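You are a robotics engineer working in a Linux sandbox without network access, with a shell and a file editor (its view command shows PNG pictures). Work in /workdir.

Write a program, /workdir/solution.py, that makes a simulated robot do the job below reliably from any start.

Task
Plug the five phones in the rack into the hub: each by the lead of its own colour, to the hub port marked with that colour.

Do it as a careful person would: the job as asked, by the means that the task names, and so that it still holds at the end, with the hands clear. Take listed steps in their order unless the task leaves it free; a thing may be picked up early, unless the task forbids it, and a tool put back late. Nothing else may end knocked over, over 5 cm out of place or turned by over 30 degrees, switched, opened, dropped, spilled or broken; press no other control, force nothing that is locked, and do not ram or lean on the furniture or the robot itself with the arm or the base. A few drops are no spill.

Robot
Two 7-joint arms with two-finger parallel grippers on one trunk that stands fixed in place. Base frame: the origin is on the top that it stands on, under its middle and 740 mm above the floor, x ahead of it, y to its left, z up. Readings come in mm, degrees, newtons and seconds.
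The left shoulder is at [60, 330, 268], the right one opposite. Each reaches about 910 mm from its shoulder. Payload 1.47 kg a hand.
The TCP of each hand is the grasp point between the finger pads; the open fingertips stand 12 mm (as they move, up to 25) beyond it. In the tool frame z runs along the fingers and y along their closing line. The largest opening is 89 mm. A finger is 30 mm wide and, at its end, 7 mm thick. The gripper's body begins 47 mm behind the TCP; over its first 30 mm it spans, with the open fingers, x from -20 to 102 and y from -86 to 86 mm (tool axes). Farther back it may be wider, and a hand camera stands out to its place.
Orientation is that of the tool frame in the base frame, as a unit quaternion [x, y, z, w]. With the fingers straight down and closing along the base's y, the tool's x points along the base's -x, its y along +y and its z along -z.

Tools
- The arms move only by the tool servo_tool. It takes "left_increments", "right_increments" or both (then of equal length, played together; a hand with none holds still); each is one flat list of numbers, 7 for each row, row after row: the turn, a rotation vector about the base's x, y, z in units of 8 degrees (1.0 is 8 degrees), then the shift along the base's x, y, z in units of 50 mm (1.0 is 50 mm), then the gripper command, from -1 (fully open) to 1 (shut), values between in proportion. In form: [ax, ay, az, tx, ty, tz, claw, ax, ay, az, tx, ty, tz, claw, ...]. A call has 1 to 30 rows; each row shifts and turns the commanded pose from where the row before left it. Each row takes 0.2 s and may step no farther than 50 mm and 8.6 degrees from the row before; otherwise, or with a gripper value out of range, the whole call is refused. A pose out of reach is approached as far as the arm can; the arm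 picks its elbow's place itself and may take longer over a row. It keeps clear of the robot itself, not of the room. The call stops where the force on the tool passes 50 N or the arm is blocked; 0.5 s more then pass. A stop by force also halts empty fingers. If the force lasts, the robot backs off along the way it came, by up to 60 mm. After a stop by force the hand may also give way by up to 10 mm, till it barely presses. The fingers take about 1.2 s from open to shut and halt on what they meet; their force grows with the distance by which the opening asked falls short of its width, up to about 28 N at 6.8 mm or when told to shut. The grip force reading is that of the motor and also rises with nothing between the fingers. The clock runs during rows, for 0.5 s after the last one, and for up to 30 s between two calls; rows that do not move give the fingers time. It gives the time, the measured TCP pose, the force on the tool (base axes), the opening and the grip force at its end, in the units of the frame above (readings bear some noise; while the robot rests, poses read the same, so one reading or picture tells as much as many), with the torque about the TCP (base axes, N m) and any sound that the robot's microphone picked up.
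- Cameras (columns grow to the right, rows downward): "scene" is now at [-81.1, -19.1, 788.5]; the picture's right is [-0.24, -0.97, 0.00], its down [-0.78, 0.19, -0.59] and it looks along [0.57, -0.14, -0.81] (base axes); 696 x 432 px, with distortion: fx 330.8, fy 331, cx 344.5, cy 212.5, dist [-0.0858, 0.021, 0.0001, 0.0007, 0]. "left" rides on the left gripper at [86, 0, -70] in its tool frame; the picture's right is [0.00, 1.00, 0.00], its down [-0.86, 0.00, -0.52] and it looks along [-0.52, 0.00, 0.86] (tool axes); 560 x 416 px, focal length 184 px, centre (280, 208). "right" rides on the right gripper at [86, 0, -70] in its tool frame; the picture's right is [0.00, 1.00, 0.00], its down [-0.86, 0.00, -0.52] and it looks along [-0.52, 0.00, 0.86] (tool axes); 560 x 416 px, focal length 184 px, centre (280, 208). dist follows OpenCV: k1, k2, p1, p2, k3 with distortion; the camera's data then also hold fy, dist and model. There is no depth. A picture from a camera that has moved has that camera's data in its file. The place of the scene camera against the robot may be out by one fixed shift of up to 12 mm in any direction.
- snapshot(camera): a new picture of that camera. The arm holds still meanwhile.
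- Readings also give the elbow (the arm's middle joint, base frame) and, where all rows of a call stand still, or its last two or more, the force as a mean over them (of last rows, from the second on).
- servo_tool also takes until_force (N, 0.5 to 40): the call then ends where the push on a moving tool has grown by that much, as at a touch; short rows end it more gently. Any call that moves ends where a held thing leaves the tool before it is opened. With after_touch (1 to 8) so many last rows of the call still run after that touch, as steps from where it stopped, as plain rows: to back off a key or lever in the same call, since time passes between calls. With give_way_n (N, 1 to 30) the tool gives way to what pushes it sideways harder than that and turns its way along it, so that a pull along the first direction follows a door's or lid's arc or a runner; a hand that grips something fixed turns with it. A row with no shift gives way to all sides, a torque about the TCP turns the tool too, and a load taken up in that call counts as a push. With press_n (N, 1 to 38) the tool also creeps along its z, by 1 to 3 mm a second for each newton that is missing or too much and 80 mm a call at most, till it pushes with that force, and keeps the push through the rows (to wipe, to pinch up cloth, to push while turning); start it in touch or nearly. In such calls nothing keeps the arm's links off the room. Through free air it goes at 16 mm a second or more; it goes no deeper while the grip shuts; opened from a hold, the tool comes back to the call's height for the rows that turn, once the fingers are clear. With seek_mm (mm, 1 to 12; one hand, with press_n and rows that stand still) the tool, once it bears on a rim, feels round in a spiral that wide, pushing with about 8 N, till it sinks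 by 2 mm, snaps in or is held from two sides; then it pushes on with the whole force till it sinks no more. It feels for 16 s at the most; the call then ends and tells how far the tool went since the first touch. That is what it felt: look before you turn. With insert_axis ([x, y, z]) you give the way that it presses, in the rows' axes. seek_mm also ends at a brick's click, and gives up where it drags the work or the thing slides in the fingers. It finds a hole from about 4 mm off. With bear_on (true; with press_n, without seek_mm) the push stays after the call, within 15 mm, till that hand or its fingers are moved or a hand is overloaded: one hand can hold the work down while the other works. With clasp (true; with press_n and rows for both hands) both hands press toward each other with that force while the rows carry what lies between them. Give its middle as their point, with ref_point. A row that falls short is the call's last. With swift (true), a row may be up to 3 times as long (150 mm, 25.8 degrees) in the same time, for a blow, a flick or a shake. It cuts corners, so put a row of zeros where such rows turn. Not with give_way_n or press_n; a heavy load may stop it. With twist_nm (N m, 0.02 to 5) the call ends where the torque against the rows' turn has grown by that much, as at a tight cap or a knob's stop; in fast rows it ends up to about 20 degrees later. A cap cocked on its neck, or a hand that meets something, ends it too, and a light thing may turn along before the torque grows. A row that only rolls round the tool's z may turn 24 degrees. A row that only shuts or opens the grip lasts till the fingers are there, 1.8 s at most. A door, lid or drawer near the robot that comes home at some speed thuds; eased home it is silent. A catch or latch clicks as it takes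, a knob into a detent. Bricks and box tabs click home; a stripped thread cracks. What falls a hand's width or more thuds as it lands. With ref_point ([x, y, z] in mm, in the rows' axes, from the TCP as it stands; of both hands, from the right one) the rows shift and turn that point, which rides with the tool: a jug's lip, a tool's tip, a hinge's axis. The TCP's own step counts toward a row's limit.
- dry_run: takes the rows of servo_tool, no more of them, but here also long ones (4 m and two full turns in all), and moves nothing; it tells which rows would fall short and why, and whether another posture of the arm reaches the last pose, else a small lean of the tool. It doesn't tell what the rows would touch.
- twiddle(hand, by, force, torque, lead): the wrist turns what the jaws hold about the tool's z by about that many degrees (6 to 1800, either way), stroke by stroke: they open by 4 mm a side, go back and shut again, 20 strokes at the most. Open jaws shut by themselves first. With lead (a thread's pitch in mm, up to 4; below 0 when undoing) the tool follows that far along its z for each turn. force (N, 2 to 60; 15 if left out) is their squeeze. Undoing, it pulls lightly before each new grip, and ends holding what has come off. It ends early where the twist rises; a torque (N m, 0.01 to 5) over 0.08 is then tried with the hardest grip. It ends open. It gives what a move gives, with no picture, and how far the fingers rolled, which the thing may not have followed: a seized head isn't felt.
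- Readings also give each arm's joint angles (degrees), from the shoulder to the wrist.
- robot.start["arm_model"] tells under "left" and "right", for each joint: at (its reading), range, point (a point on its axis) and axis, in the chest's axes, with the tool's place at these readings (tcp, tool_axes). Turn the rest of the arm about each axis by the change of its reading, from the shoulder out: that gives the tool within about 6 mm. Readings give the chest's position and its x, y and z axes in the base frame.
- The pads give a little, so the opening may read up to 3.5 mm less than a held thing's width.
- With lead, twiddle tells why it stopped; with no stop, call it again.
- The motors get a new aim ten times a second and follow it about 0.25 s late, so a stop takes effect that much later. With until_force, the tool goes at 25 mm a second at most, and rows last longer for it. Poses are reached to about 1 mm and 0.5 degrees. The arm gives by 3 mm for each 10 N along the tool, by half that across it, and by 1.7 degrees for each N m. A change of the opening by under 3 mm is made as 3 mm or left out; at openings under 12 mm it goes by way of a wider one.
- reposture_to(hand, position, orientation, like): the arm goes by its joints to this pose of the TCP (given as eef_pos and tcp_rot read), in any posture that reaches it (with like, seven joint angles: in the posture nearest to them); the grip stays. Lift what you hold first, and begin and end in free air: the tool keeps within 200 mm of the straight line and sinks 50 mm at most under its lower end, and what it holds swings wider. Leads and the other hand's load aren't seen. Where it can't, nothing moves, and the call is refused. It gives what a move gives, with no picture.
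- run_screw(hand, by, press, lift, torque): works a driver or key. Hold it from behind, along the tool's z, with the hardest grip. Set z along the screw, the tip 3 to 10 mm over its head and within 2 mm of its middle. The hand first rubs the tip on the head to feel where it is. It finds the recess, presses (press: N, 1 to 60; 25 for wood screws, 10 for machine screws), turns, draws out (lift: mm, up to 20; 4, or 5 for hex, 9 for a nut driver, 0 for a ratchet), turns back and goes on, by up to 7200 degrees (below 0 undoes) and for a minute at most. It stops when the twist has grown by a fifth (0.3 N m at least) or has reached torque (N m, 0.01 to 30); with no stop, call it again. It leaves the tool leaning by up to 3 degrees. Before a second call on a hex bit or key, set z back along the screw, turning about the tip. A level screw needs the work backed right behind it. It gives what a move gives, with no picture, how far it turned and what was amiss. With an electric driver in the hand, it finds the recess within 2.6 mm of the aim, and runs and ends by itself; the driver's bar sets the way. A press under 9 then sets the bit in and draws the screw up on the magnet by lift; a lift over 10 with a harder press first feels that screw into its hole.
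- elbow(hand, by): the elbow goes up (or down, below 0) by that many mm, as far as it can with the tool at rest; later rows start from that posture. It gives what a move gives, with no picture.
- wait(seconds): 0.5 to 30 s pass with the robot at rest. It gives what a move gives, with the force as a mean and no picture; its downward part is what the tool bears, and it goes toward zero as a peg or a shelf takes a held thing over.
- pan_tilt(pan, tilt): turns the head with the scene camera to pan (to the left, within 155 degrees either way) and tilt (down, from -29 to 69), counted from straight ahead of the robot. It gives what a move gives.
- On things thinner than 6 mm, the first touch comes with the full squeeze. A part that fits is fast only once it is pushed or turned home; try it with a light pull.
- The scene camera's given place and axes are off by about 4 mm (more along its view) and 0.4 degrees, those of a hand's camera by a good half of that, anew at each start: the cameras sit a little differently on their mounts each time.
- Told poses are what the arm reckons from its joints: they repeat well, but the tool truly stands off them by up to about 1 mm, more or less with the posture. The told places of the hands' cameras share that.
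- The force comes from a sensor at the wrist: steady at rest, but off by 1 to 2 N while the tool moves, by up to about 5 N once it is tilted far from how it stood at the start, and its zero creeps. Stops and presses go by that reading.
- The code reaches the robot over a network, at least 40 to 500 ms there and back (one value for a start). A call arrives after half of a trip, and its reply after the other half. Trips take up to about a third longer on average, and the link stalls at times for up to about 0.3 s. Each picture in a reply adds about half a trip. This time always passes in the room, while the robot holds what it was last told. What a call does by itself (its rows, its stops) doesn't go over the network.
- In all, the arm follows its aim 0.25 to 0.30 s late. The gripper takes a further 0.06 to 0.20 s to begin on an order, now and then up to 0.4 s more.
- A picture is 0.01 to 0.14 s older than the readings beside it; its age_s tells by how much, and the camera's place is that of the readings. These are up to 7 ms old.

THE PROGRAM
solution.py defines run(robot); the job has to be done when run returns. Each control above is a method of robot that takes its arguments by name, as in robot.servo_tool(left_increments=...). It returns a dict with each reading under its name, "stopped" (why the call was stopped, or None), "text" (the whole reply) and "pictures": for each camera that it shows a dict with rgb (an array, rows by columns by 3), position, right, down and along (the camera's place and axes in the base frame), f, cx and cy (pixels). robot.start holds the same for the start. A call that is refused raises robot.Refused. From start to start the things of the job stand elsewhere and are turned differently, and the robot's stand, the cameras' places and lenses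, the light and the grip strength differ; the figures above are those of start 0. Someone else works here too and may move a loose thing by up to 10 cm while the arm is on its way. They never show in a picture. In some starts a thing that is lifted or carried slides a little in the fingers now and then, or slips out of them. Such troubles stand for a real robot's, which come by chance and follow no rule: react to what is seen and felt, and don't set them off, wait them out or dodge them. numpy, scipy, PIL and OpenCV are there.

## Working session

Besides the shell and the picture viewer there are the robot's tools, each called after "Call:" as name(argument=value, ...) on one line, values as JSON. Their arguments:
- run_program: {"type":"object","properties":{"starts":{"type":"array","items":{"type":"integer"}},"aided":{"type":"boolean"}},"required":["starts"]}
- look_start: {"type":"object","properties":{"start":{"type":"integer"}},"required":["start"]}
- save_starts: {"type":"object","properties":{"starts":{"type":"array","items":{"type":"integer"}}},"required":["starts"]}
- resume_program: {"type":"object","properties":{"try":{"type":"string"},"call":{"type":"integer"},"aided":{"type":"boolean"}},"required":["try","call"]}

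Start 0 reads:
t: 0.0
left_eef_pos: [386.0, -66.4, 345.2]
left_tcp_rot: [0.0, 1.0, 0.0, 0.0]
left_force: [0.0, 0.0, 0.0]
left_moment: [0.0, 0.0, 0.0]
left_opening: 88.7
left_gripper_force: 0.0
left_joint angles: [48.4, 7.1, 2.4, 89.2, -0.3, 83.7, -129.2]
left_elbow: [117.1, 262.8, 552.0]
right_eef_pos: [355.9, -532.7, 341.0]
right_tcp_rot: [0.001, 1.0, 0.0, 0.0]
right_force: [0.0, 0.0, 0.0]
right_moment: [0.0, 0.0, 0.0]
right_opening: 88.7
right_gripper_force: 0.1
right_joint angles: [-55.1, -24.4, 16.3, 121.0, 6.7, 82.6, 139.0]
right_elbow: [28.9, -260.0, 556.0]
chest position: [-0.1, -0.0, 268.1]
chest axes: [[1.0, -0.0002, 0.0], [0.0002, 1.0, 0.0], [0.0, 0.0, 1.0]]
head pan, tilt: [-13.7, 53.8]
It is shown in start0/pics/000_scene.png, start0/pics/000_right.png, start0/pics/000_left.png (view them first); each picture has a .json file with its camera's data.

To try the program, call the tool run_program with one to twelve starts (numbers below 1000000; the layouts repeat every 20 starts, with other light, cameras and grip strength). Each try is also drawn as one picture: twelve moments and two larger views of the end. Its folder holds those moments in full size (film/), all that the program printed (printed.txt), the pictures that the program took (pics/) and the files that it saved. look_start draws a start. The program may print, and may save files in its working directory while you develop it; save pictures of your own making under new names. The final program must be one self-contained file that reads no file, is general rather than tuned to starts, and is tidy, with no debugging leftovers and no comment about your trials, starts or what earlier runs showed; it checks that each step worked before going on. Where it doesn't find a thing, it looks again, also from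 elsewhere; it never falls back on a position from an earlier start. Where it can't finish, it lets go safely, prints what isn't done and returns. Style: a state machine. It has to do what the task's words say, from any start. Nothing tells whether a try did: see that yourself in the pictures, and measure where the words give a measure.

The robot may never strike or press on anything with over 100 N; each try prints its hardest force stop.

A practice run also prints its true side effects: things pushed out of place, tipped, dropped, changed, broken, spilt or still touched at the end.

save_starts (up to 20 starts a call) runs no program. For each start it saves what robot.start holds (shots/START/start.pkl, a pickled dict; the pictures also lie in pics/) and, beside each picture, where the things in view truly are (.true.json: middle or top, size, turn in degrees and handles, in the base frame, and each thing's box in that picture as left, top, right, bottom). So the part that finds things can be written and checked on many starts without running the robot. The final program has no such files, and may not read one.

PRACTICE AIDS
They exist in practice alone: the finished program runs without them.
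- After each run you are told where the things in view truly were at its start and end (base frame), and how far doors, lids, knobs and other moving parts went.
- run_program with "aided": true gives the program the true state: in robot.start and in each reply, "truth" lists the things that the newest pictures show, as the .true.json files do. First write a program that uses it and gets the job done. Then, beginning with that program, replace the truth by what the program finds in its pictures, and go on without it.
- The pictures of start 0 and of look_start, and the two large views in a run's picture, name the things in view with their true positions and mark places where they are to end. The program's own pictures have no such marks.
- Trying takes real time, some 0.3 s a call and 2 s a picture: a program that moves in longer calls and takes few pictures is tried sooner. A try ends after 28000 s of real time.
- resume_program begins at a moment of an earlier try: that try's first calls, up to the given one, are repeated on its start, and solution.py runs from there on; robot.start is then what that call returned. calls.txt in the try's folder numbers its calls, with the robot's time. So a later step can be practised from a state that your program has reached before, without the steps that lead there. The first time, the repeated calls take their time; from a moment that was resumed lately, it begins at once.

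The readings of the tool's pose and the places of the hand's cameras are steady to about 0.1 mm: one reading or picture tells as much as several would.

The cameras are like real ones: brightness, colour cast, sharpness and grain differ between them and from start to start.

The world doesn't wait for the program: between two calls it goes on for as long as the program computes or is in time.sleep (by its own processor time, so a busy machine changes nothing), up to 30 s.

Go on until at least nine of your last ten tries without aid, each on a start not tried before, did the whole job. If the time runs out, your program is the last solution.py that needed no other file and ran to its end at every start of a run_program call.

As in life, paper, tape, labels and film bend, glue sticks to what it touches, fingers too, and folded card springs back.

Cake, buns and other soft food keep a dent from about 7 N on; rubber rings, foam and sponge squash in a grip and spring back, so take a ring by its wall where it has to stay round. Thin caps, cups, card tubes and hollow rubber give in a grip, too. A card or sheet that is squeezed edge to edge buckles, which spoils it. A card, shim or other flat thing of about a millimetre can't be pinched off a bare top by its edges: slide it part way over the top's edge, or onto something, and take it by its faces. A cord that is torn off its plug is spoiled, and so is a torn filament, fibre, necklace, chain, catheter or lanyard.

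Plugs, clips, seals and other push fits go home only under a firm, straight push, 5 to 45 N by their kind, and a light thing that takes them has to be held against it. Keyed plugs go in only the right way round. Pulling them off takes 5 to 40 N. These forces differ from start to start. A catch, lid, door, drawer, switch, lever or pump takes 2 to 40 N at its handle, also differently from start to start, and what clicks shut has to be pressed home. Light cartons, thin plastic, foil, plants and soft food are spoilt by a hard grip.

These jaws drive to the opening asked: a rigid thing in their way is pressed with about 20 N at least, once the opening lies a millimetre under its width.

```bash
cd /workdir && ls -laR . | head -50 && cat start0/pics/*.json && nproc && free -g && python3 -c "import cv2, scipy, numpy, sys; print(cv2.__version__, scipy.__version__, numpy.__version__, sys.version)"; pip list 2>/dev/null
```

```text
.:
total 16
drwxr-xr-x  4 agent agent 4096 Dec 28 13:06 .
drwxr-xr-x 22 root  root  4096 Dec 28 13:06 ..
drwxr-xr-x  2 agent agent 4096 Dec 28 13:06 pics
drwxr-xr-x  3 agent agent 4096 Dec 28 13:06 start0

./pics:
total 8
drwxr-xr-x 2 agent agent 4096 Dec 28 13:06 .
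drwxr-xr-x 4 agent agent 4096 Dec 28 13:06 ..

./start0:
total 12
drwxr-xr-x 3 agent agent 4096 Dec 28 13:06 .
drwxr-xr-x 4 agent agent 4096 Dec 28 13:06 ..
drwxr-xr-x 2 agent agent 4096 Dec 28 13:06 pics

./start0/pics:
total 1084
drwxr-xr-x 2 agent agent   4096 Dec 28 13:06 .
drwxr-xr-x 3 agent agent   4096 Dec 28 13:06 ..
-rw-r--r-- 1 agent agent    190 Jan  1  1970 000_left.json
-rw-r--r-- 1 agent agent 288278 Jan  1  1970 000_left.png
-rw-r--r-- 1 agent agent    193 Jan  1  1970 000_right.json
-rw-r--r-- 1 agent agent 355335 Jan  1  1970 000_right.png
-rw-r--r-- 1 agent agent    273 Jan  1  1970 000_scene.json
-rw-r--r-- 1 agent agent 440848 Jan  1  1970 000_scene.png
{"position": [300.6, -66.5, 414.7], "right": [0.0008, 1.0, 0.0017], "down": [0.8561, -0.0016, 0.517], "along": [0.517, 0.0011, -0.8561], "f": 183.7, "cx": 280.0, "cy": 208.0, "age_s": 0.031}{"position": [269.5, -532.2, 411.6], "right": [0.0014, 1.0, 0.0013], "down": [0.8559, -0.0019, 0.5171], "along": [0.5171, 0.0003, -0.8559], "f": 183.7, "cx": 280.0, "cy": 208.0, "age_s": 0.029}{"position": [-81.1, -19.1, 788.5], "right": [-0.2362, -0.9717, 0.0], "down": [-0.7837, 0.1905, -0.5911], "along": [0.5744, -0.1396, -0.8066], "f": 330.8, "cx": 344.5, "cy": 212.5, "fy": 331.0, "dist": [-0.0858, 0.021, 0.0001, 0.0007, 0], "model": "radial", "age_s": 0.019}2
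               total        used        free      shared  buff/cache   available
Mem:               3           0           3           0           0           3
Swap:              0           0           0
4.12.0 1.16.1 2.3.5 3.13.15 (main, Aug  5 2026, 12:25:43) [GCC 15.3.0]
```

View /workdir/start0/pics/000_scene.png

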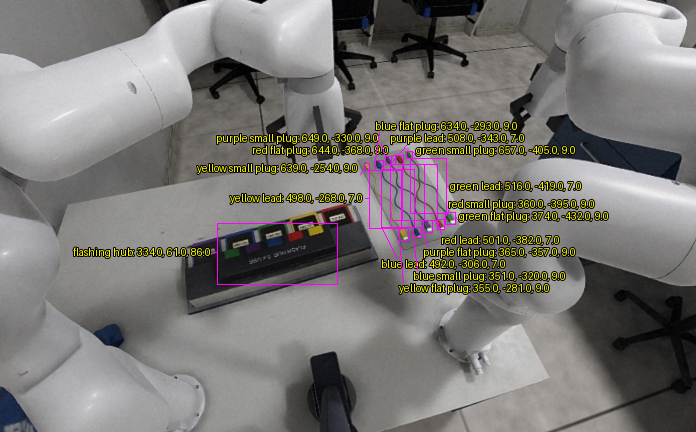

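View /workdir/start0/pics/000_right.png

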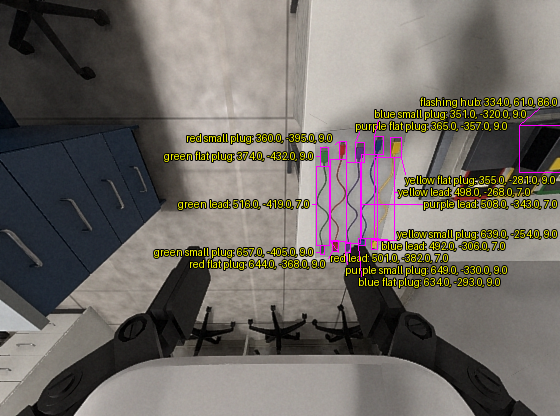

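View /workdir/start0/pics/000_left.png

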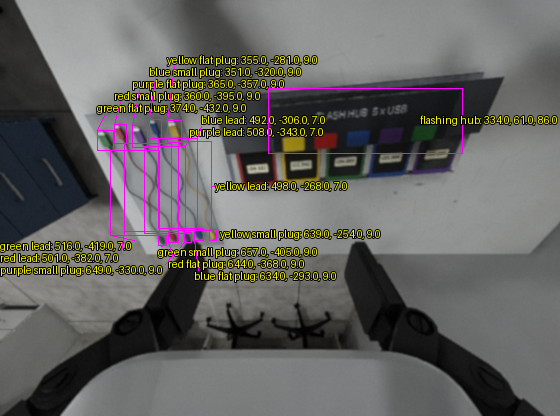

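Call:
save_starts(starts=[0,1,2,3,4,5,6,7,8,9,10,11,12,13,14,15,16,17,18,19])

```text
shots/0: start.pkl, pics/000_scene.true.json, pics/000_right.true.json, pics/000_left.true.json
shots/1: start.pkl, pics/000_scene.true.json, pics/000_right.true.json, pics/000_left.true.json
shots/2: start.pkl, pics/000_scene.true.json, pics/000_right.true.json, pics/000_left.true.json
shots/3: start.pkl, pics/000_scene.true.json, pics/000_right.true.json, pics/000_left.true.json
shots/4: start.pkl, pics/000_scene.true.json, pics/000_right.true.json, pics/000_left.true.json
shots/5: start.pkl, pics/000_scene.true.json, pics/000_right.true.json, pics/000_left.true.json
shots/6: start.pkl, pics/000_scene.true.json, pics/000_right.true.json, pics/000_left.true.json
shots/7: start.pkl, pics/000_scene.true.json, pics/000_right.true.json, pics/000_left.true.json
shots/8: start.pkl, pics/000_scene.true.json, pics/000_right.true.json, pics/000_left.true.json
shots/9: start.pkl, pics/000_scene.true.json, pics/000_right.true.json, pics/000_left.true.json
shots/10: start.pkl, pics/000_scene.true.json, pics/000_right.true.json, pics/000_left.true.json
shots/11: start.pkl, pics/000_scene.true.json, pics/000_right.true.json, pics/000_left.true.json
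shots/12: start.pkl, pics/000_scene.true.json, pics/000_right.true.json, pics/000_left.true.json
shots/13: start.pkl, pics/000_scene.true.json, pics/000_right.true.json, pics/000_left.true.json
shots/14: start.pkl, pics/000_scene.true.json, pics/000_right.true.json, pics/000_left.true.json
shots/15: start.pkl, pics/000_scene.true.json, pics/000_right.true.json, pics/000_left.true.json
shots/16: start.pkl, pics/000_scene.true.json, pics/000_right.true.json, pics/000_left.true.json
shots/17: start.pkl, pics/000_scene.true.json, pics/000_right.true.json, pics/000_left.true.json
shots/18: start.pkl, pics/000_scene.true.json, pics/000_right.true.json, pics/000_left.true.json
shots/19: start.pkl, pics/000_scene.true.json, pics/000_right.true.json, pics/000_left.true.json
```

```bash
cd /workdir && ls -R shots/0 && cat shots/0/pics/000_scene.true.json && python3 -c "
import pickle,pprint
d=pickle.load(open('shots/0/start.pkl','rb'))
for k,v in d.items():
    if k=='pictures':
        for c,p in v.items():
            print(c,{a:(b if a!='rgb' else b.shape) for a,b in p.items()})
    else: print(k,':',v)
"
```

```text
shots/0:
pics
start.pkl

shots/0/pics:
000_left.json
000_left.png
000_left.true.json
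000_right.json
000_right.png
000_right.true.json
000_scene.json
000_scene.png
000_scene.true.json
{"time_s": 0.0, "things": [{"name": "green lead", "centre": [516.0, -419.0, 7.0], "corners": [[637.0, -407.0, 9.0], [637.0, -407.0, 9.0], [396.0, -430.0, 9.0], [396.0, -430.0, 9.0]], "top_z": 9.0, "box": [410, 158, 446, 213]}, {"name": "green flat plug", "centre": [374.0, -432.0, 9.0], "size": [16.0, 8.0, 33.0], "yaw": 96.0, "tilt": 90, "foot_top_z": [5.0, 14.0], "box": [445, 212, 455, 224]}, {"name": "green small plug", "centre": [657.0, -405.0, 9.0], "size": [12.0, 8.0, 28.0], "yaw": -85.0, "tilt": 90, "foot_top_z": [5.0, 13.0], "box": [406, 151, 412, 158]}, {"name": "red lead", "centre": [501.0, -382.0, 7.0], "corners": [[621.0, -370.0, 9.0], [621.0, -370.0, 9.0], [380.0, -393.0, 9.0], [380.0, -393.0, 9.0]], "top_z": 9.0, "box": [402, 164, 437, 220]}, {"name": "red flat plug", "centre": [644.0, -368.0, 9.0], "size": [16.0, 8.0, 33.0], "yaw": -85.0, "tilt": 90, "foot_top_z": [5.0, 14.0], "box": [395, 155, 403, 164]}, {"name": "red small plug", "centre": [360.0, -395.0, 9.0], "size": [12.0, 8.0, 28.0], "yaw": 95.0, "tilt": 90, "foot_top_z": [5.0, 13.0], "box": [437, 219, 444, 229]}, {"name": "purple lead", "centre": [508.0, -343.0, 7.0], "corners": [[629.0, -332.0, 9.0], [629.0, -332.0, 9.0], [388.0, -355.0, 9.0], [388.0, -355.0, 9.0]], "top_z": 9.0, "box": [390, 164, 424, 220]}, {"name": "purple flat plug", "centre": [365.0, -357.0, 9.0], "size": [16.0, 8.0, 33.0], "yaw": 96.0, "tilt": 90, "foot_top_z": [5.0, 14.0], "box": [423, 220, 432, 232]}, {"name": "purple small plug", "centre": [649.0, -330.0, 9.0], "size": [12.0, 8.0, 28.0], "yaw": -85.0, "tilt": 90, "foot_top_z": [5.0, 13.0], "box": [385, 156, 391, 164]}, {"name": "blue lead", "centre": [492.0, -306.0, 7.0], "corners":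 [[612.0, -295.0, 9.0], [612.0, -295.0, 9.0], [371.0, -318.0, 9.0], [371.0, -318.0, 9.0]], "top_z": 9.0, "box": [381, 169, 414, 227]}, {"name": "blue flat plug", "centre": [634.0, -293.0, 9.0], "size": [16.0, 8.0, 33.0], "yaw": -85.0, "tilt": 90, "foot_top_z": [5.0, 14.0], "box": [375, 160, 383, 170]}, {"name": "blue small plug", "centre": [351.0, -320.0, 9.0], "size": [12.0, 8.0, 28.0], "yaw": 95.0, "tilt": 90, "foot_top_z": [5.0, 13.0], "box": [413, 227, 421, 237]}, {"name": "yellow lead", "centre": [498.0, -268.0, 7.0], "corners": [[618.0, -256.0, 9.0], [618.0, -256.0, 9.0], [377.0, -279.0, 9.0], [377.0, -279.0, 9.0]], "top_z": 9.0, "box": [369, 170, 401, 228]}, {"name": "yellow flat plug", "centre": [355.0, -281.0, 9.0], "size": [16.0, 8.0, 33.0], "yaw": 96.0, "tilt": 90, "foot_top_z": [5.0, 14.0], "box": [399, 228, 408, 240]}, {"name": "yellow small plug", "centre": [639.0, -254.0, 9.0], "size": [12.0, 8.0, 28.0], "yaw": -85.0, "tilt": 90, "foot_top_z": [5.0, 13.0], "box": [364, 163, 369, 170]}, {"name": "flashing hub", "centre": [334.0, 61.0, 86.0], "size": [280.0, 70.0, 36.0], "yaw": 95.0, "tilt": 0, "foot_top_z": [68.0, 104.0], "box": [217, 223, 337, 284]}]}stopped : None
text : t: 0.0
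left_eef_pos: [386.0, -66.4, 345.2]
left_tcp_rot: [0.0, 1.0, 0.0, 0.0]
left_force: [0.0, 0.0, 0.0]
left_moment: [0.0, 0.0, 0.0]
left_opening: 88.7
left_gripper_force: 0.0
left_joint angles: [48.4, 7.1, 2.4, 89.2, -0.3, 83.7, -129.2]
left_elbow: [117.1, 262.8, 552.0]
right_eef_pos: [355.9, -532.7, 341.0]
right_tcp_rot: [0.001, 1.0, 0.0, 0.0]
right_force: [0.0, 0.0, 0.0]
right_moment: [0.0, 0.0, 0.0]
right_opening: 88.7
right_gripper_force: 0.1
right_joint angles: [-55.1, -24.4, 16.3, 121.0, 6.7, 82.6, 139.0]
right_elbow: [28.9, -260.0, 556.0]
chest position: [-0.1, -0.0, 268.1]
chest axes: [[1.0, -0.0002, 0.0], [0.0002, 1.0, 0.0], [0.0, 0.0, 1.0]]
head pan, tilt: [-13.7, 53.8]
t : 0.0
left_eef_pos : [386.0, -66.4, 345.2]
left_tcp_rot : [0.0, 1.0, 0.0, 0.0]
left_force : [0.0, 0.0, 0.0]
left_moment : [0.0, 0.0, 0.0]
left_opening : 88.7
left_gripper_force : 0.0
left_joint angles : [48.4, 7.1, 2.4, 89.2, -0.3, 83.7, -129.2]
left_elbow : [117.1, 262.8, 552.0]
right_eef_pos : [355.9, -532.7, 341.0]
right_tcp_rot : [0.001, 1.0, 0.0, 0.0]
right_force : [0.0, 0.0, 0.0]
right_moment : [0.0, 0.0, 0.0]
right_opening : 88.7
right_gripper_force : 0.1
right_joint angles : [-55.1, -24.4, 16.3, 121.0, 6.7, 82.6, 139.0]
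right_elbow : [28.9, -260.0, 556.0]
chest position : [-0.1, -0.0, 268.1]
chest axes : [[1.0, -0.0002, 0.0], [0.0002, 1.0, 0.0], [0.0, 0.0, 1.0]]
head pan, tilt : [-13.7, 53.8]
scene {'position': array([-81.1, -19.1, 788.5]), 'right': array([-0.2362, -0.9717,  0.    ]), 'down': array([-0.7837,  0.1905, -0.5911]), 'along': array([ 0.5744, -0.1396, -0.8066]), 'f': 330.8, 'cx': 344.5, 'cy': 212.5, 'fy': 331.0, 'dist': array([-0.0858,  0.021 ,  0.0001,  0.0007,  0.    ]), 'model': 'radial', 'age_s': 0.019, 'rgb': (432, 696, 3)}
right {'position': array([ 269.5, -532.2,  411.6]), 'right': array([0.0014, 1.    , 0.0013]), 'down': array([ 0.8559, -0.0019,  0.5171]), 'along': array([ 5.171e-01,  3.000e-04, -8.559e-01]), 'f': 183.7, 'cx': 280.0, 'cy': 208.0, 'age_s': 0.029, 'rgb': (416, 560, 3)}
left {'position': array([300.6, -66.5, 414.7]), 'right': array([8.0e-04, 1.0e+00, 1.7e-03]), 'down': array([ 0.8561, -0.0016,  0.517 ]), 'along': array([ 0.517 ,  0.0011, -0.8561]), 'f': 183.7, 'cx': 280.0, 'cy': 208.0, 'age_s': 0.031, 'rgb': (416, 560, 3)}
arm_model : {'left': {'at': [48.41, 7.07, 2.35, 89.2, -0.31, 83.74, -129.22], 'range': [[-175.0, 175.0], [-116.0, 118.0], [-175.0, 175.0], [-3.0, 181.0], [-175.0, 175.0], [-95.0, 178.0], [-175.0, 175.0]], 'point': [[60.0, 330.0, 0.0], [60.0, 330.0, 0.0], [83.9, 303.0, 290.8], [116.9, 262.7, 284.4], [337.8, -7.4, 324.1], [337.8, -7.4, 324.1], [385.9, -66.2, 227.1]], 'axis': [[0.0, 0.0, -1.0], [0.7479, 0.6638, 0.0], [-0.0817, 0.092, -0.9924], [0.7743, 0.6328, -0.0051], [-0.6286, 0.7701, 0.109], [0.7747, 0.6323, 0.0004], [-0.0003, -0.0002, 1.0]], 'slides': [False, False, False, False, False, False, False], 'tcp': [385.9, -66.2, 77.3], 'tool_axes': [[-1.0, -0.0001, -0.0003], [-0.0001, 1.0, 0.0002], [0.0003, 0.0002, -1.0]]}, 'right': {'at':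 [-55.1, -24.41, 16.29, 120.99, 6.72, 82.57, 138.97], 'range': [[-175.0, 175.0], [-116.0, 118.0], [-175.0, 175.0], [-3.0, 181.0], [-175.0, 175.0], [-95.0, 178.0], [-175.0, 175.0]], 'point': [[60.0, -330.0, 0.0], [60.0, -330.0, 0.0], [-9.3, -230.7, 266.9], [29.1, -259.9, 287.7], [298.6, -482.7, 319.9], [298.6, -482.7, 319.9], [355.9, -532.7, 222.9]], 'axis': [[0.0, 0.0, 1.0], [0.8201, 0.5722, 0.0], [-0.2364, 0.3389, 0.9106], [0.6411, 0.7587, -0.1159], [0.7477, -0.6515, -0.1288], [0.6569, 0.7539, 0.0001], [0.0004, -0.0002, -1.0]], 'slides': [False, False, False, False, False, False, False], 'tcp': [356.0, -532.7, 73.1], 'tool_axes': [[-1.0, 0.0007, -0.0004], [0.0007, 1.0, -0.0002], [0.0004, -0.0002, -1.0]]}}
```

```bash
cd /workdir && mkdir -p tmp && python3 -c "
import pickle,json,cv2,numpy as np
for s in range(20):
    d=pickle.load(open(f'shots/{s}/start.pkl','rb'))
    T={}
    for c in ['scene','left','right']:
        for t in json.load(open(f'shots/{s}/pics/000_{c}.true.json'))['things']:
            T[t['name']]=t
    print(s,'L',d['left_eef_pos'],d['left_tcp_rot'],'R',d['right_eef_pos'],d['right_tcp_rot'],d['head pan, tilt'],d['chest position'], [ (c,p['f'],p['rgb'].shape) for c,p in d['pictures'].items()])
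    for n,t in T.items():
        if 'lead' in n: continue
        print('    ',n,t['centre'],t.get('size'),t.get('yaw'),t.get('tilt'))
" | head -150
python3 -c "
import cv2,numpy as np
for k in range(0,20,4):
    ims=[cv2.imread(f'/workdir/shots/{s}/pics/000_scene.png') for s in range(k,k+4)]
    ims=[cv2.resize(i,(696,432)) for i in ims]
    cv2.imwrite(f'/workdir/tmp/m{k}.png',np.vstack([np.hstack(ims[:2]),np.hstack(ims[2:])]))
"
```

```text
0 L [386.0, -66.4, 345.2] [0.0, 1.0, 0.0, 0.0] R [355.9, -532.7, 341.0] [0.001, 1.0, 0.0, 0.0] [-13.7, 53.8] [-0.1, -0.0, 268.1] [('scene', 330.8, (432, 696, 3)), ('right', 183.7, (416, 560, 3)), ('left', 183.7, (416, 560, 3))]
     green flat plug [374.0, -432.0, 9.0] [16.0, 8.0, 33.0] 96.0 90
     green small plug [657.0, -405.0, 9.0] [12.0, 8.0, 28.0] -85.0 90
     red flat plug [644.0, -368.0, 9.0] [16.0, 8.0, 33.0] -85.0 90
     red small plug [360.0, -395.0, 9.0] [12.0, 8.0, 28.0] 95.0 90
     purple flat plug [365.0, -357.0, 9.0] [16.0, 8.0, 33.0] 96.0 90
     purple small plug [649.0, -330.0, 9.0] [12.0, 8.0, 28.0] -85.0 90
     blue flat plug [634.0, -293.0, 9.0] [16.0, 8.0, 33.0] -85.0 90
     blue small plug [351.0, -320.0, 9.0] [12.0, 8.0, 28.0] 95.0 90
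     yellow flat plug [355.0, -281.0, 9.0] [16.0, 8.0, 33.0] 96.0 90
     yellow small plug [639.0, -254.0, 9.0] [12.0, 8.0, 28.0] -85.0 90
     flashing hub [334.0, 61.0, 86.0] [280.0, 70.0, 36.0] 95.0 0
1 L [314.0, -63.2, 399.6] [0.0, 1.0, 0.0, 0.0] R [333.7, -391.9, 424.8] [0.0, 1.0, 0.0, 0.001] [-8.8, 57.1] [-0.0, 0.1, 268.0] [('scene', 380.8, (432, 696, 3)), ('right', 183.7, (416, 560, 3)), ('left', 183.7, (416, 560, 3))]
     green flat plug [329.0, -384.0, 9.0] [16.0, 8.0, 33.0] 92.0 90
     green small plug [614.0, -376.0, 9.0] [12.0, 8.0, 28.0] -88.0 90
     red flat plug [603.0, -338.0, 9.0] [16.0, 8.0, 33.0] -88.0 90
     red small plug [319.0, -346.0, 9.0] [12.0, 8.0, 28.0] 92.0 90
     purple flat plug [326.0, -308.0, 9.0] [16.0, 8.0, 33.0] 92.0 90
     purple small plug [611.0, -300.0, 9.0] [12.0, 8.0, 28.0] -88.0 90
     blue flat plug [599.0, -262.0, 9.0] [16.0, 8.0, 33.0] -88.0 90
     blue small plug [314.0, -270.0, 9.0] [12.0, 8.0, 28.0] 92.0 90
     yellow flat plug [321.0, -232.0, 9.0] [16.0, 8.0, 33.0] 92.0 90
     yellow small plug [606.0, -224.0, 9.0] [12.0, 8.0, 28.0] -88.0 90
     cased phone [371.0, -58.0, 49.0] [76.0, 152.0, 14.0] 80.0 0
2 L [314.0, -61.5, 424.0] [0.0, 1.0, 0.0, 0.0] R [376.3, -493.9, 329.0] [0.0, 1.0, 0.0, 0.0] [-14.1, 56.0] [0.2, 0.0, 268.1] [('scene', 383.3, (432, 696, 3)), ('right', 183.7, (416, 560, 3)), ('left', 183.7, (416, 560, 3))]
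     green flat plug [296.0, -363.0, 9.0] [16.0, 8.0, 33.0] 86.0 90
     green small plug [580.0, -384.0, 9.0] [12.0, 8.0, 28.0] -94.0 90
     red flat plug [573.0, -345.0, 9.0] [16.0, 8.0, 33.0] -94.0 90
     red small plug [289.0, -324.0, 9.0] [12.0, 8.0, 28.0] 86.0 90
     purple flat plug [301.0, -287.0, 9.0] [16.0, 8.0, 33.0] 86.0 90
     purple small plug [585.0, -308.0, 9.0] [12.0, 8.0, 28.0] -94.0 90
     blue flat plug [577.0, -269.0, 9.0] [16.0, 8.0, 33.0] -94.0 90
     blue small plug [293.0, -248.0, 9.0] [12.0, 8.0, 28.0] 86.0 90
     yellow flat plug [304.0, -211.0, 9.0] [16.0, 8.0, 33.0] 86.0 90
     yellow small plug [588.0, -232.0, 9.0] [12.0, 8.0, 28.0] -94.0 90
     cased phone [362.0, -52.0, 49.0] [76.0, 152.0, 14.0] 83.0 0
3 L [461.7, -22.4, 334.6] [0.001, 1.0, -0.001, 0.0] R [365.2, -526.5, 347.2] [0.0, 1.0, 0.0, 0.0] [-19.8, 52.2] [0.2, -0.1, 267.8] [('scene', 330.0, (432, 696, 3)), ('right', 183.7, (416, 560, 3)), ('left', 183.7, (416, 560, 3))]
     green flat plug [359.0, -434.0, 9.0] [16.0, 8.0, 33.0] 90.0 90
     green small plug [643.0, -432.0, 9.0] [12.0, 8.0, 28.0] -90.0 90
     red flat plug [633.0, -394.0, 9.0] [16.0, 8.0, 33.0] -90.0 90
     red small plug [349.0, -396.0, 9.0] [12.0, 8.0, 28.0] 90.0 90
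     purple flat plug [357.0, -358.0, 9.0] [16.0, 8.0, 33.0] 90.0 90
     purple small plug [642.0, -356.0, 9.0] [12.0, 8.0, 28.0] -90.0 90
     blue flat plug [631.0, -318.0, 9.0] [16.0, 8.0, 33.0] -90.0 90
     blue small plug [346.0, -320.0, 9.0] [12.0, 8.0, 28.0] 90.0 90
     yellow flat plug [354.0, -282.0, 9.0] [16.0, 8.0, 33.0] 90.0 90
     yellow small plug [639.0, -280.0, 9.0] [12.0, 8.0, 28.0] -90.0 90
     flashing hub [386.0, 57.0, 86.0] [280.0, 70.0, 36.0] 88.0 0
4 L [317.7, -40.6, 381.4] [0.0, 1.0, 0.0, 0.0] R [388.3, -449.3, 350.9] [0.0, 1.0, 0.0, 0.0] [-16.6, 55.1] [-0.0, -0.0, 268.1] [('scene', 353.7, (432, 696, 3)), ('right', 183.7, (416, 560, 3)), ('left', 183.7, (416, 560, 3))]
     green flat plug [296.0, -355.0, 9.0] [16.0, 8.0, 33.0] 91.0 90
     green small plug [580.0, -348.0, 9.0] [12.0, 8.0, 28.0] -89.0 90
     red flat plug [570.0, -310.0, 9.0] [16.0, 8.0, 33.0] -89.0 90
     red small plug [285.0, -317.0, 9.0] [12.0, 8.0, 28.0] 91.0 90
     purple flat plug [293.0, -279.0, 9.0] [16.0, 8.0, 33.0] 91.0 90
     purple small plug [577.0, -272.0, 9.0] [12.0, 8.0, 28.0] -89.0 90
     blue flat plug [566.0, -234.0, 9.0] [16.0, 8.0, 33.0] -89.0 90
     blue small plug [281.0, -241.0, 9.0] [12.0, 8.0, 28.0] 91.0 90
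     yellow flat plug [288.0, -203.0, 9.0] [16.0, 8.0, 33.0] 91.0 90
     yellow small plug [573.0, -196.0, 9.0] [12.0, 8.0, 28.0] -89.0 90
     flashing hub [376.0, 128.0, 86.0] [280.0, 70.0, 36.0] 105.0 0
5 L [390.6, -28.5, 388.3] [0.0, 1.0, 0.0, 0.0] R [421.8, -471.9, 317.2] [0.0, 1.0, 0.0, 0.0] [-25.9, 52.5] [0.0, -0.0, 267.9] [('scene', 344.2, (432, 696, 3)), ('right', 183.7, (416, 560, 3)), ('left', 183.7, (416, 560, 3))]
     green flat plug [357.0, -421.0, 9.0] [16.0, 8.0, 33.0] 89.0 90
     green small plug [642.0, -428.0, 9.0] [12.0, 8.0, 28.0] -91.0 90
     red flat plug [633.0, -389.0, 9.0] [16.0, 8.0, 33.0] -91.0 90
     red small plug [349.0, -382.0, 9.0] [12.0, 8.0, 28.0] 89.0 90
     purple flat plug [358.0, -345.0, 9.0] [16.0, 8.0, 33.0] 89.0 90
     purple small plug [643.0, -352.0, 9.0] [12.0, 8.0, 28.0] -91.0 90
     blue flat plug [633.0, -313.0, 9.0] [16.0, 8.0, 33.0] -91.0 90
     blue small plug [348.0, -306.0, 9.0] [12.0, 8.0, 28.0] 89.0 90
     yellow flat plug [357.0, -269.0, 9.0] [16.0, 8.0, 33.0] 89.0 90
     yellow small plug [642.0, -276.0, 9.0] [12.0, 8.0, 28.0] -91.0 90
     flashing hub [401.0, 83.0, 86.0] [280.0, 70.0, 36.0] 80.0 0
6 L [317.5, -41.8, 410.1] [0.0, 1.0, 0.0, 0.0] R [357.1, -387.2, 348.8] [0.0, 1.0, 0.0, 0.0] [-21.0, 52.3] [-0.0, -0.2, 268.0] [('scene', 381.5, (432, 696, 3)), ('right', 183.7, (416, 560, 3)), ('left', 183.7, (416, 560, 3))]
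     green flat plug [325.0, -409.0, 9.0] [16.0, 8.0, 33.0] 87.0 90
     green small plug [610.0, -427.0, 9.0] [12.0, 8.0, 28.0] -94.0 90
     red flat plug [602.0, -388.0, 9.0] [16.0, 8.0, 33.0] -94.0 90
     red small plug [318.0, -371.0, 9.0] [12.0, 8.0, 28.0] 86.0 90
     purple flat plug [329.0, -333.0, 9.0] [16.0, 8.0, 33.0] 87.0 90
     purple small plug [613.0, -351.0, 9.0] [12.0, 8.0, 28.0] -94.0 90
     blue flat plug [605.0, -312.0, 9.0] [16.0, 8.0, 33.0] -94.0 90
     blue small plug [321.0, -295.0, 9.0] [12.0, 8.0, 28.0] 86.0 90
     yellow flat plug [331.0, -257.0, 9.0] [16.0, 8.0, 33.0] 87.0 90
     yellow small plug [615.0, -275.0, 9.0] [12.0, 8.0, 28.0] -94.0 90
     flashing hub [365.0, 60.0, 86.0] [280.0, 70.0, 36.0] 88.0 0
7 L [317.6, -42.4, 378.6] [0.001, 1.0, 0.0, 0.0] R [370.6, -450.0, 395.7] [-0.001, 1.0, 0.0, -0.001] [-21.8, 53.1] [0.1, 0.0, 268.1] [('scene', 322.6, (432, 696, 3)), ('right', 183.7, (416, 560, 3)), ('left', 183.7, (416, 560, 3))]
     green flat plug [321.0, -449.0, 9.0] [16.0, 8.0, 33.0] 88.0 90
     green small plug [606.0, -457.0, 9.0] [12.0, 8.0, 28.0] -92.0 90
     red flat plug [597.0, -419.0, 9.0] [16.0, 8.0, 33.0] -92.0 90
     red small plug [312.0, -410.0, 9.0] [12.0, 8.0, 28.0] 88.0 90
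     purple flat plug [322.0, -373.0, 9.0] [16.0, 8.0, 33.0] 88.0 90
     purple small plug [607.0, -381.0, 9.0] [12.0, 8.0, 28.0] -92.0 90
     blue flat plug [597.0, -343.0, 9.0] [16.0, 8.0, 33.0] -92.0 90
     blue small plug [313.0, -334.0, 9.0] [12.0, 8.0, 28.0] 88.0 90
     yellow flat plug [321.0, -297.0, 9.0] [16.0, 8.0, 33.0] 88.0 90
     yellow small plug [606.0, -305.0, 9.0] [12.0, 8.0, 28.0] -92.0 90
     flashing hub [357.0, 27.0, 86.0] [280.0, 70.0, 36.0] 88.0 0
8 L [318.1, -38.1, 371.3] [0.0, 1.0, 0.0, 0.0] R [308.1, -423.4, 400.9] [0.0, 1.0, -0.001, -0.001] [-24.1, 51.9] [0.1, 0.1, 268.1] [('scene', 337.3, (432, 696, 3)), ('right', 183.7, (416, 560, 3)), ('left', 183.7, (416, 560, 3))]
     green flat plug [364.0, -418.0, 9.0] [16.0, 8.0, 33.0] 89.0 90
     green small plug [648.0, -424.0, 9.0] [12.0, 8.0, 28.0] -91.0 90
     red flat plug [639.0, -385.0, 9.0] [16.0, 8.0, 33.0] -91.0 90
     red small plug [355.0, -380.0, 9.0] [12.0, 8.0, 28.0] 89.0 90
     purple flat plug [364.0, -342.0, 9.0] [16.0, 8.0, 33.0] 89.0 90
     purple small plug [649.0, -348.0, 9.0] [12.0, 8.0, 28.0] -91.0 90
     blue flat plug [639.0, -309.0, 9.0] [16.0, 8.0, 33.0] -91.0 90
     blue small plug [354.0, -304.0, 9.0] [12.0, 8.0, 28.0] 89.0 90
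     yellow flat plug [363.0, -266.0, 9.0] [16.0, 8.0, 33.0] 89.0 90
     yellow small plug [648.0, -272.0, 9.0] [12.0, 8.0, 28.0] -91.0 90
     flashing hub [404.0, 90.0, 86.0] [280.0, 70.0, 36.0] 88.0 0
9 L [316.1, -48.9, 379.4] [0.0, 1.0, 0.0, 0.0] R [369.0, -491.7, 419.1] [0.001, 1.0, 0.001, 0.001] [-11.0, 56.5] [0.1, -0.0, 268.0] [('scene', 352.8, (432, 696, 3)), ('right', 183.7, (416, 560, 3)), ('left', 183.7, (416, 560, 3))]
     green flat plug [318.0, -364.0, 9.0] [16.0, 8.0, 33.0] 87.0 90
     green small plug [603.0, -379.0, 9.0] [12.0, 8.0, 28.0] -93.0 90
     red flat plug [595.0, -340.0, 9.0] [16.0, 8.0, 33.0] -93.0 90
     red small plug [310.0, -326.0, 9.0] [12.0, 8.0, 28.0] 87.0 90
     purple flat plug [321.0, -288.0, 9.0] [16.0, 8.0, 33.0] 87.0 90
     purple small plug [605.0, -303.0, 9.0] [12.0, 8.0, 28.0] -93.0 90
     blue flat plug [597.0, -264.0, 9.0] [16.0, 8.0, 33.0] -93.0 90
     blue small plug [312.0, -250.0, 9.0] [12.0, 8.0, 28.0] 87.0 90
     yellow flat plug [322.0, -212.0, 9.0] [16.0, 8.0, 33.0] 87.0 90
     yellow small plug [606.0, -227.0, 9.0] [12.0, 8.0, 28.0] -93.0 90
     cased phone [380.0, -60.0, 49.0] [76.0, 152.0, 14.0] 80.0 0
10 L [391.4, -13.2, 413.1] [0.0, 1.0, 0.0, 0.0] R [438.8, -452.9, 322.1] [0.001, 1.0, 0.001, 0.001] [-19.8, 53.2] [-0.0, 0.3, 268.0] [('scene', 394.4, (432, 696, 3)), ('right', 183.7, (416, 560, 3)), ('left', 183.7, (416, 560, 3))]
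     green flat plug [370.0, -354.0, 9.0] [16.0, 8.0, 33.0] 91.0 90
     green small plug [655.0, -349.0, 9.0] [12.0, 8.0, 28.0] -89.0 90
     red flat plug [644.0, -312.0, 9.0] [16.0, 8.0, 33.0] -89.0 90
     red small plug [359.0, -316.0, 9.0] [12.0, 8.0, 28.0] 91.0 90
     purple flat plug [368.0, -278.0, 9.0] [16.0, 8.0, 33.0] 91.0 90
     purple small plug [652.0, -274.0, 9.0] [12.0, 8.0, 28.0] -89.0 90
     blue flat plug [641.0, -236.0, 9.0] [16.0, 8.0, 33.0] -89.0 90
     blue small plug [356.0, -240.0, 9.0] [12.0, 8.0, 28.0] 91.0 90
     yellow flat plug [363.0, -202.0, 9.0] [16.0, 8.0, 33.0] 91.0 90
     yellow small plug [648.0, -198.0, 9.0] [12.0, 8.0, 28.0] -89.0 90
     flashing hub [343.0, 134.0, 86.0] [280.0, 70.0, 36.0] 94.0 0
11 L [389.7, -38.1, 297.0] [0.0, 1.0, 0.0, 0.0] R [317.5, -336.5, 416.0] [0.001, 1.0, -0.001, 0.0] [-22.7, 52.3] [-0.0, 0.0, 267.8] [('scene', 316.4, (432, 696, 3)), ('right', 183.7, (416, 560, 3)), ('left', 183.7, (416, 560, 3))]
     green flat plug [337.0, -401.0, 9.0] [16.0, 8.0, 33.0] 85.0 90
     green small plug [621.0, -424.0, 9.0] [12.0, 8.0, 28.0] -95.0 90
     red flat plug [614.0, -385.0, 9.0] [16.0, 8.0, 33.0] -95.0 90
     red small plug [330.0, -362.0, 9.0] [12.0, 8.0, 28.0] 85.0 90
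     purple flat plug [342.0, -325.0, 9.0] [16.0, 8.0, 33.0] 85.0 90
     purple small plug [626.0, -348.0, 9.0] [12.0, 8.0, 28.0] -95.0 90
     blue flat plug [619.0, -309.0, 9.0] [16.0, 8.0, 33.0] -95.0 90
     blue small plug [335.0, -286.0, 9.0] [12.0, 8.0, 28.0] 85.0 90
     yellow flat plug [346.0, -249.0, 9.0] [16.0, 8.0, 33.0] 85.0 90
     yellow small plug [629.0, -272.0, 9.0] [12.0, 8.0, 28.0] -95.0 90
     flashing hub [345.0, 58.0, 86.0] [280.0, 70.0, 36.0] 102.0 0
12 L [385.4, -69.5, 370.8] [0.0, 1.0, 0.0, 0.0] R [419.4, -456.9, 386.6] [0.0, 1.0, 0.0, 0.0] [-20.0, 54.4] [0.1, 0.2, 268.1] [('scene', 307.5, (432, 696, 3)), ('right', 183.7, (416, 560, 3)), ('left', 183.7, (416, 560, 3))]
     green flat plug [293.0, -375.0, 9.0] [16.0, 8.0, 33.0] 90.0 90
     green small plug [577.0, -375.0, 9.0] [12.0, 8.0, 28.0] -90.0 90
     red flat plug [568.0, -337.0, 9.0] [16.0, 8.0, 33.0] -90.0 90
     red small plug [283.0, -336.0, 9.0] [12.0, 8.0, 28.0] 90.0 90
     purple flat plug [292.0, -299.0, 9.0] [16.0, 8.0, 33.0] 90.0 90Exception ignored on flushing sys.stdout:
BrokenPipeError: [Errno 32] Broken pipe
```

View /workdir/tmp/m0.png

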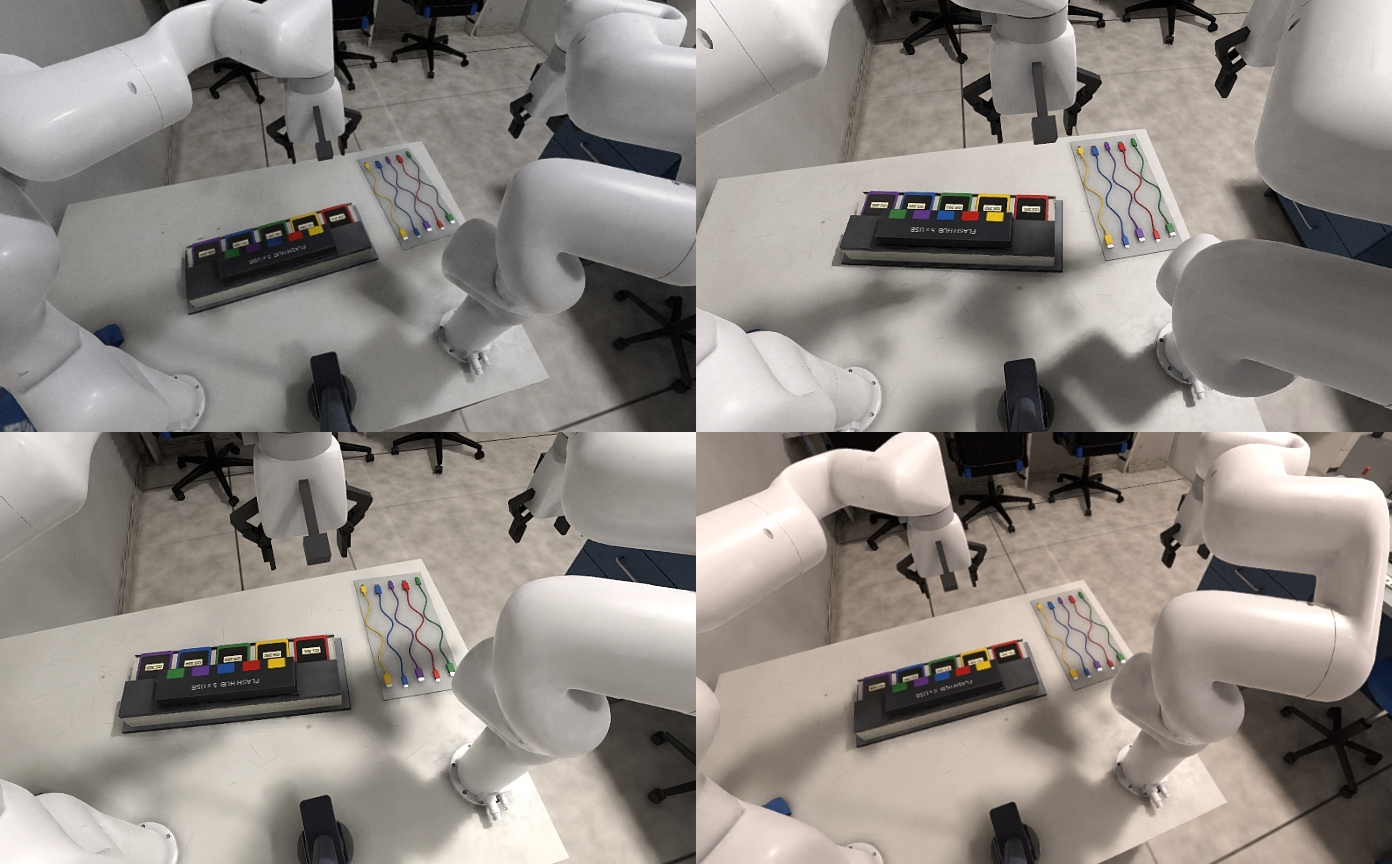

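```bash
cd /workdir && python3 -c "
import pickle,json,cv2,numpy as np
for s in range(20):
    d=pickle.load(open(f'shots/{s}/start.pkl','rb'))
    T={}
    for c in ['scene','left','right']:
        for t in json.load(open(f'shots/{s}/pics/000_{c}.true.json'))['things']:
            T[t['name']]=t
    print(s,[ (n,t['centre'],t.get('yaw')) for n,t in T.items() if 'lead' not in n and 'plug' not in n], T['purple lead']['centre'],T['purple flat plug']['yaw'], T['green flat plug']['centre'],T['yellow flat plug']['centre'])
print(json.load(open('shots/1/pics/000_scene.true.json'))['things'][-1])
" 
python3 -c "
import cv2,numpy as np
ims=[cv2.imread(f'/workdir/shots/{s}/pics/000_left.png') for s in [1,2,4,6]]
cv2.imwrite(f'/workdir/tmp/l.png',np.vstack([np.hstack(ims[:2]),np.hstack(ims[2:])]))
"
```

```text
0 [('flashing hub', [334.0, 61.0, 86.0], 95.0)] [508.0, -343.0, 7.0] 96.0 [374.0, -432.0, 9.0] [355.0, -281.0, 9.0]
1 [('cased phone', [371.0, -58.0, 49.0], 80.0)] [470.0, -304.0, 7.0] 92.0 [329.0, -384.0, 9.0] [321.0, -232.0, 9.0]
2 [('cased phone', [362.0, -52.0, 49.0], 83.0)] [444.0, -298.0, 7.0] 86.0 [296.0, -363.0, 9.0] [304.0, -211.0, 9.0]
3 [('flashing hub', [386.0, 57.0, 86.0], 88.0)] [501.0, -357.0, 7.0] 90.0 [359.0, -434.0, 9.0] [354.0, -282.0, 9.0]
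4 [('flashing hub', [376.0, 128.0, 86.0], 105.0)] [436.0, -276.0, 7.0] 91.0 [296.0, -355.0, 9.0] [288.0, -203.0, 9.0]
5 [('flashing hub', [401.0, 83.0, 86.0], 80.0)] [502.0, -348.0, 7.0] 89.0 [357.0, -421.0, 9.0] [357.0, -269.0, 9.0]
6 [('flashing hub', [365.0, 60.0, 86.0], 88.0)] [473.0, -342.0, 7.0] 87.0 [325.0, -409.0, 9.0] [331.0, -257.0, 9.0]
7 [('flashing hub', [357.0, 27.0, 86.0], 88.0)] [466.0, -377.0, 7.0] 88.0 [321.0, -449.0, 9.0] [321.0, -297.0, 9.0]
8 [('flashing hub', [404.0, 90.0, 86.0], 88.0)] [508.0, -345.0, 7.0] 89.0 [364.0, -418.0, 9.0] [363.0, -266.0, 9.0]
9 [('cased phone', [380.0, -60.0, 49.0], 80.0)] [465.0, -296.0, 7.0] 87.0 [318.0, -364.0, 9.0] [322.0, -212.0, 9.0]
10 [('flashing hub', [343.0, 134.0, 86.0], 94.0)] [511.0, -276.0, 7.0] 91.0 [370.0, -354.0, 9.0] [363.0, -202.0, 9.0]
11 [('flashing hub', [345.0, 58.0, 86.0], 102.0)] [486.0, -336.0, 7.0] 85.0 [337.0, -401.0, 9.0] [346.0, -249.0, 9.0]
12 [('cased phone', [426.0, -86.0, 49.0], 94.0)] [435.0, -299.0, 7.0] 90.0 [293.0, -375.0, 9.0] [289.0, -222.0, 9.0]
13 [('flashing hub', [364.0, 122.0, 86.0], 95.0)] [431.0, -301.0, 7.0] 89.0 [287.0, -375.0, 9.0] [285.0, -223.0, 9.0]
14 [('flashing hub', [298.0, 10.0, 86.0], 104.0)] [436.0, -398.0, 7.0] 89.0 [292.0, -472.0, 9.0] [291.0, -320.0, 9.0]
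15 [('flashing hub', [359.0, 36.0, 86.0], 91.0)] [514.0, -354.0, 7.0] 89.0 [370.0, -427.0, 9.0] [368.0, -275.0, 9.0]
16 [('flashing hub', [359.0, 126.0, 86.0], 101.0)] [442.0, -292.0, 7.0] 91.0 [302.0, -371.0, 9.0] [294.0, -219.0, 9.0]
17 [('flashing hub', [332.0, 48.0, 86.0], 90.0)] [485.0, -353.0, 7.0] 93.0 [346.0, -436.0, 9.0] [335.0, -284.0, 9.0]
18 [('flashing hub', [363.0, 34.0, 86.0], 99.0)] [498.0, -380.0, 7.0] 88.0 [354.0, -452.0, 9.0] [354.0, -300.0, 9.0]
19 [('flashing hub', [305.0, 103.0, 86.0], 88.0)] [442.0, -290.0, 7.0] 95.0 [306.0, -378.0, 9.0] [290.0, -227.0, 9.0]
{'name': 'cased phone', 'centre': [371.0, -58.0, 49.0], 'size': [76.0, 152.0, 14.0], 'yaw': 80.0, 'tilt': 0, 'foot_top_z': [42.0, 56.0], 'box': [318, 195, 352, 220]}
```

View /workdir/tmp/l.png

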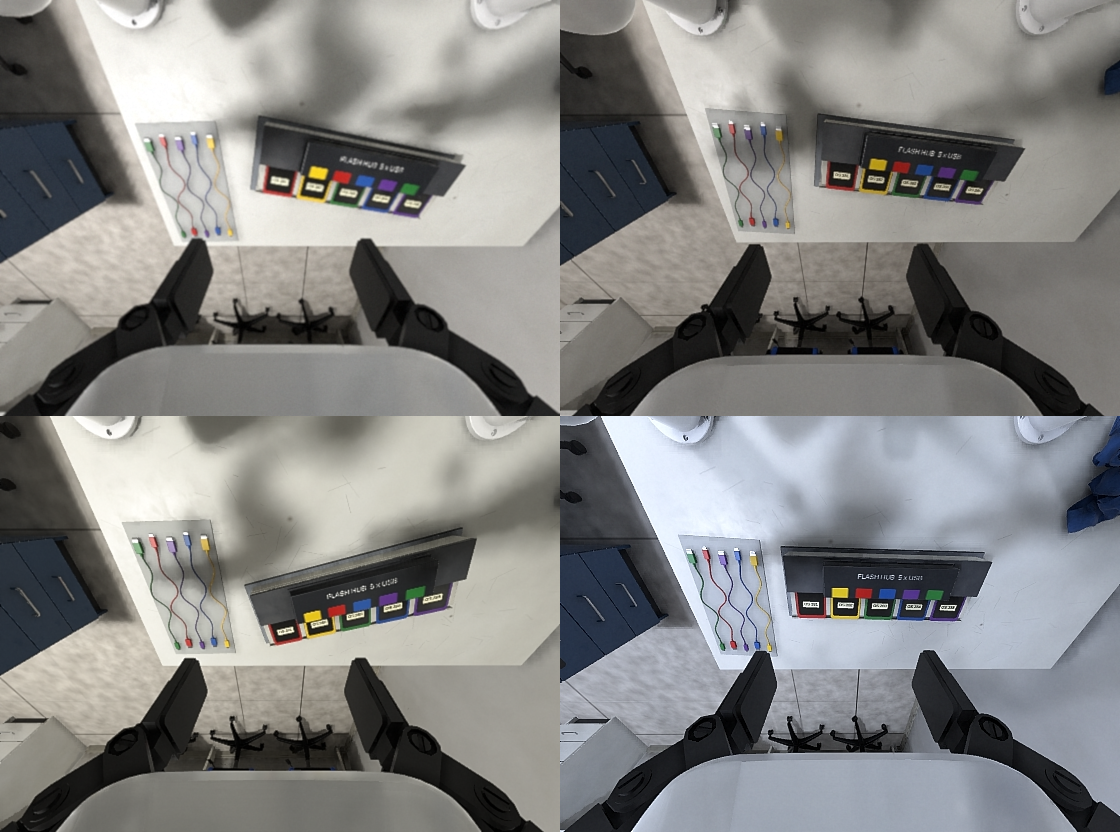

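Call:
look_start(start=1)

```text
t: 0.0
left_eef_pos: [314.0, -63.2, 399.6]
left_tcp_rot: [0.0, 1.0, 0.0, 0.0]
left_force: [0.0, 0.0, 0.0]
left_moment: [0.0, 0.0, 0.0]
left_opening: 88.9
left_gripper_force: 0.1
left_joint angles: [50.5, -0.2, 6.6, 88.9, 0.0, 91.3, -122.9]
left_elbow: [87.9, 286.8, 561.1]
right_eef_pos: [333.7, -391.9, 424.8]
right_tcp_rot: [0.0, 1.0, 0.0, 0.001]
right_force: [0.0, 0.0, 0.0]
right_moment: [0.0, 0.0, 0.0]
right_opening: 88.9
right_gripper_force: 0.1
right_joint angles: [-55.5, -39.8, 24.0, 114.2, 15.5, 102.6, 146.8]
right_elbow: [-8.1, -193.9, 524.0]
chest position: [-0.0, 0.1, 268.0]
chest axes: [[1.0, 0.0, 0.0], [0.0, 1.0, 0.0], [0.0, 0.0, 1.0]]
head pan, tilt: [-8.8, 57.1]
pictures: runs/002_start1/pics/000_scene.png, runs/002_start1/pics/000_right.png, runs/002_start1/pics/000_left.png
```

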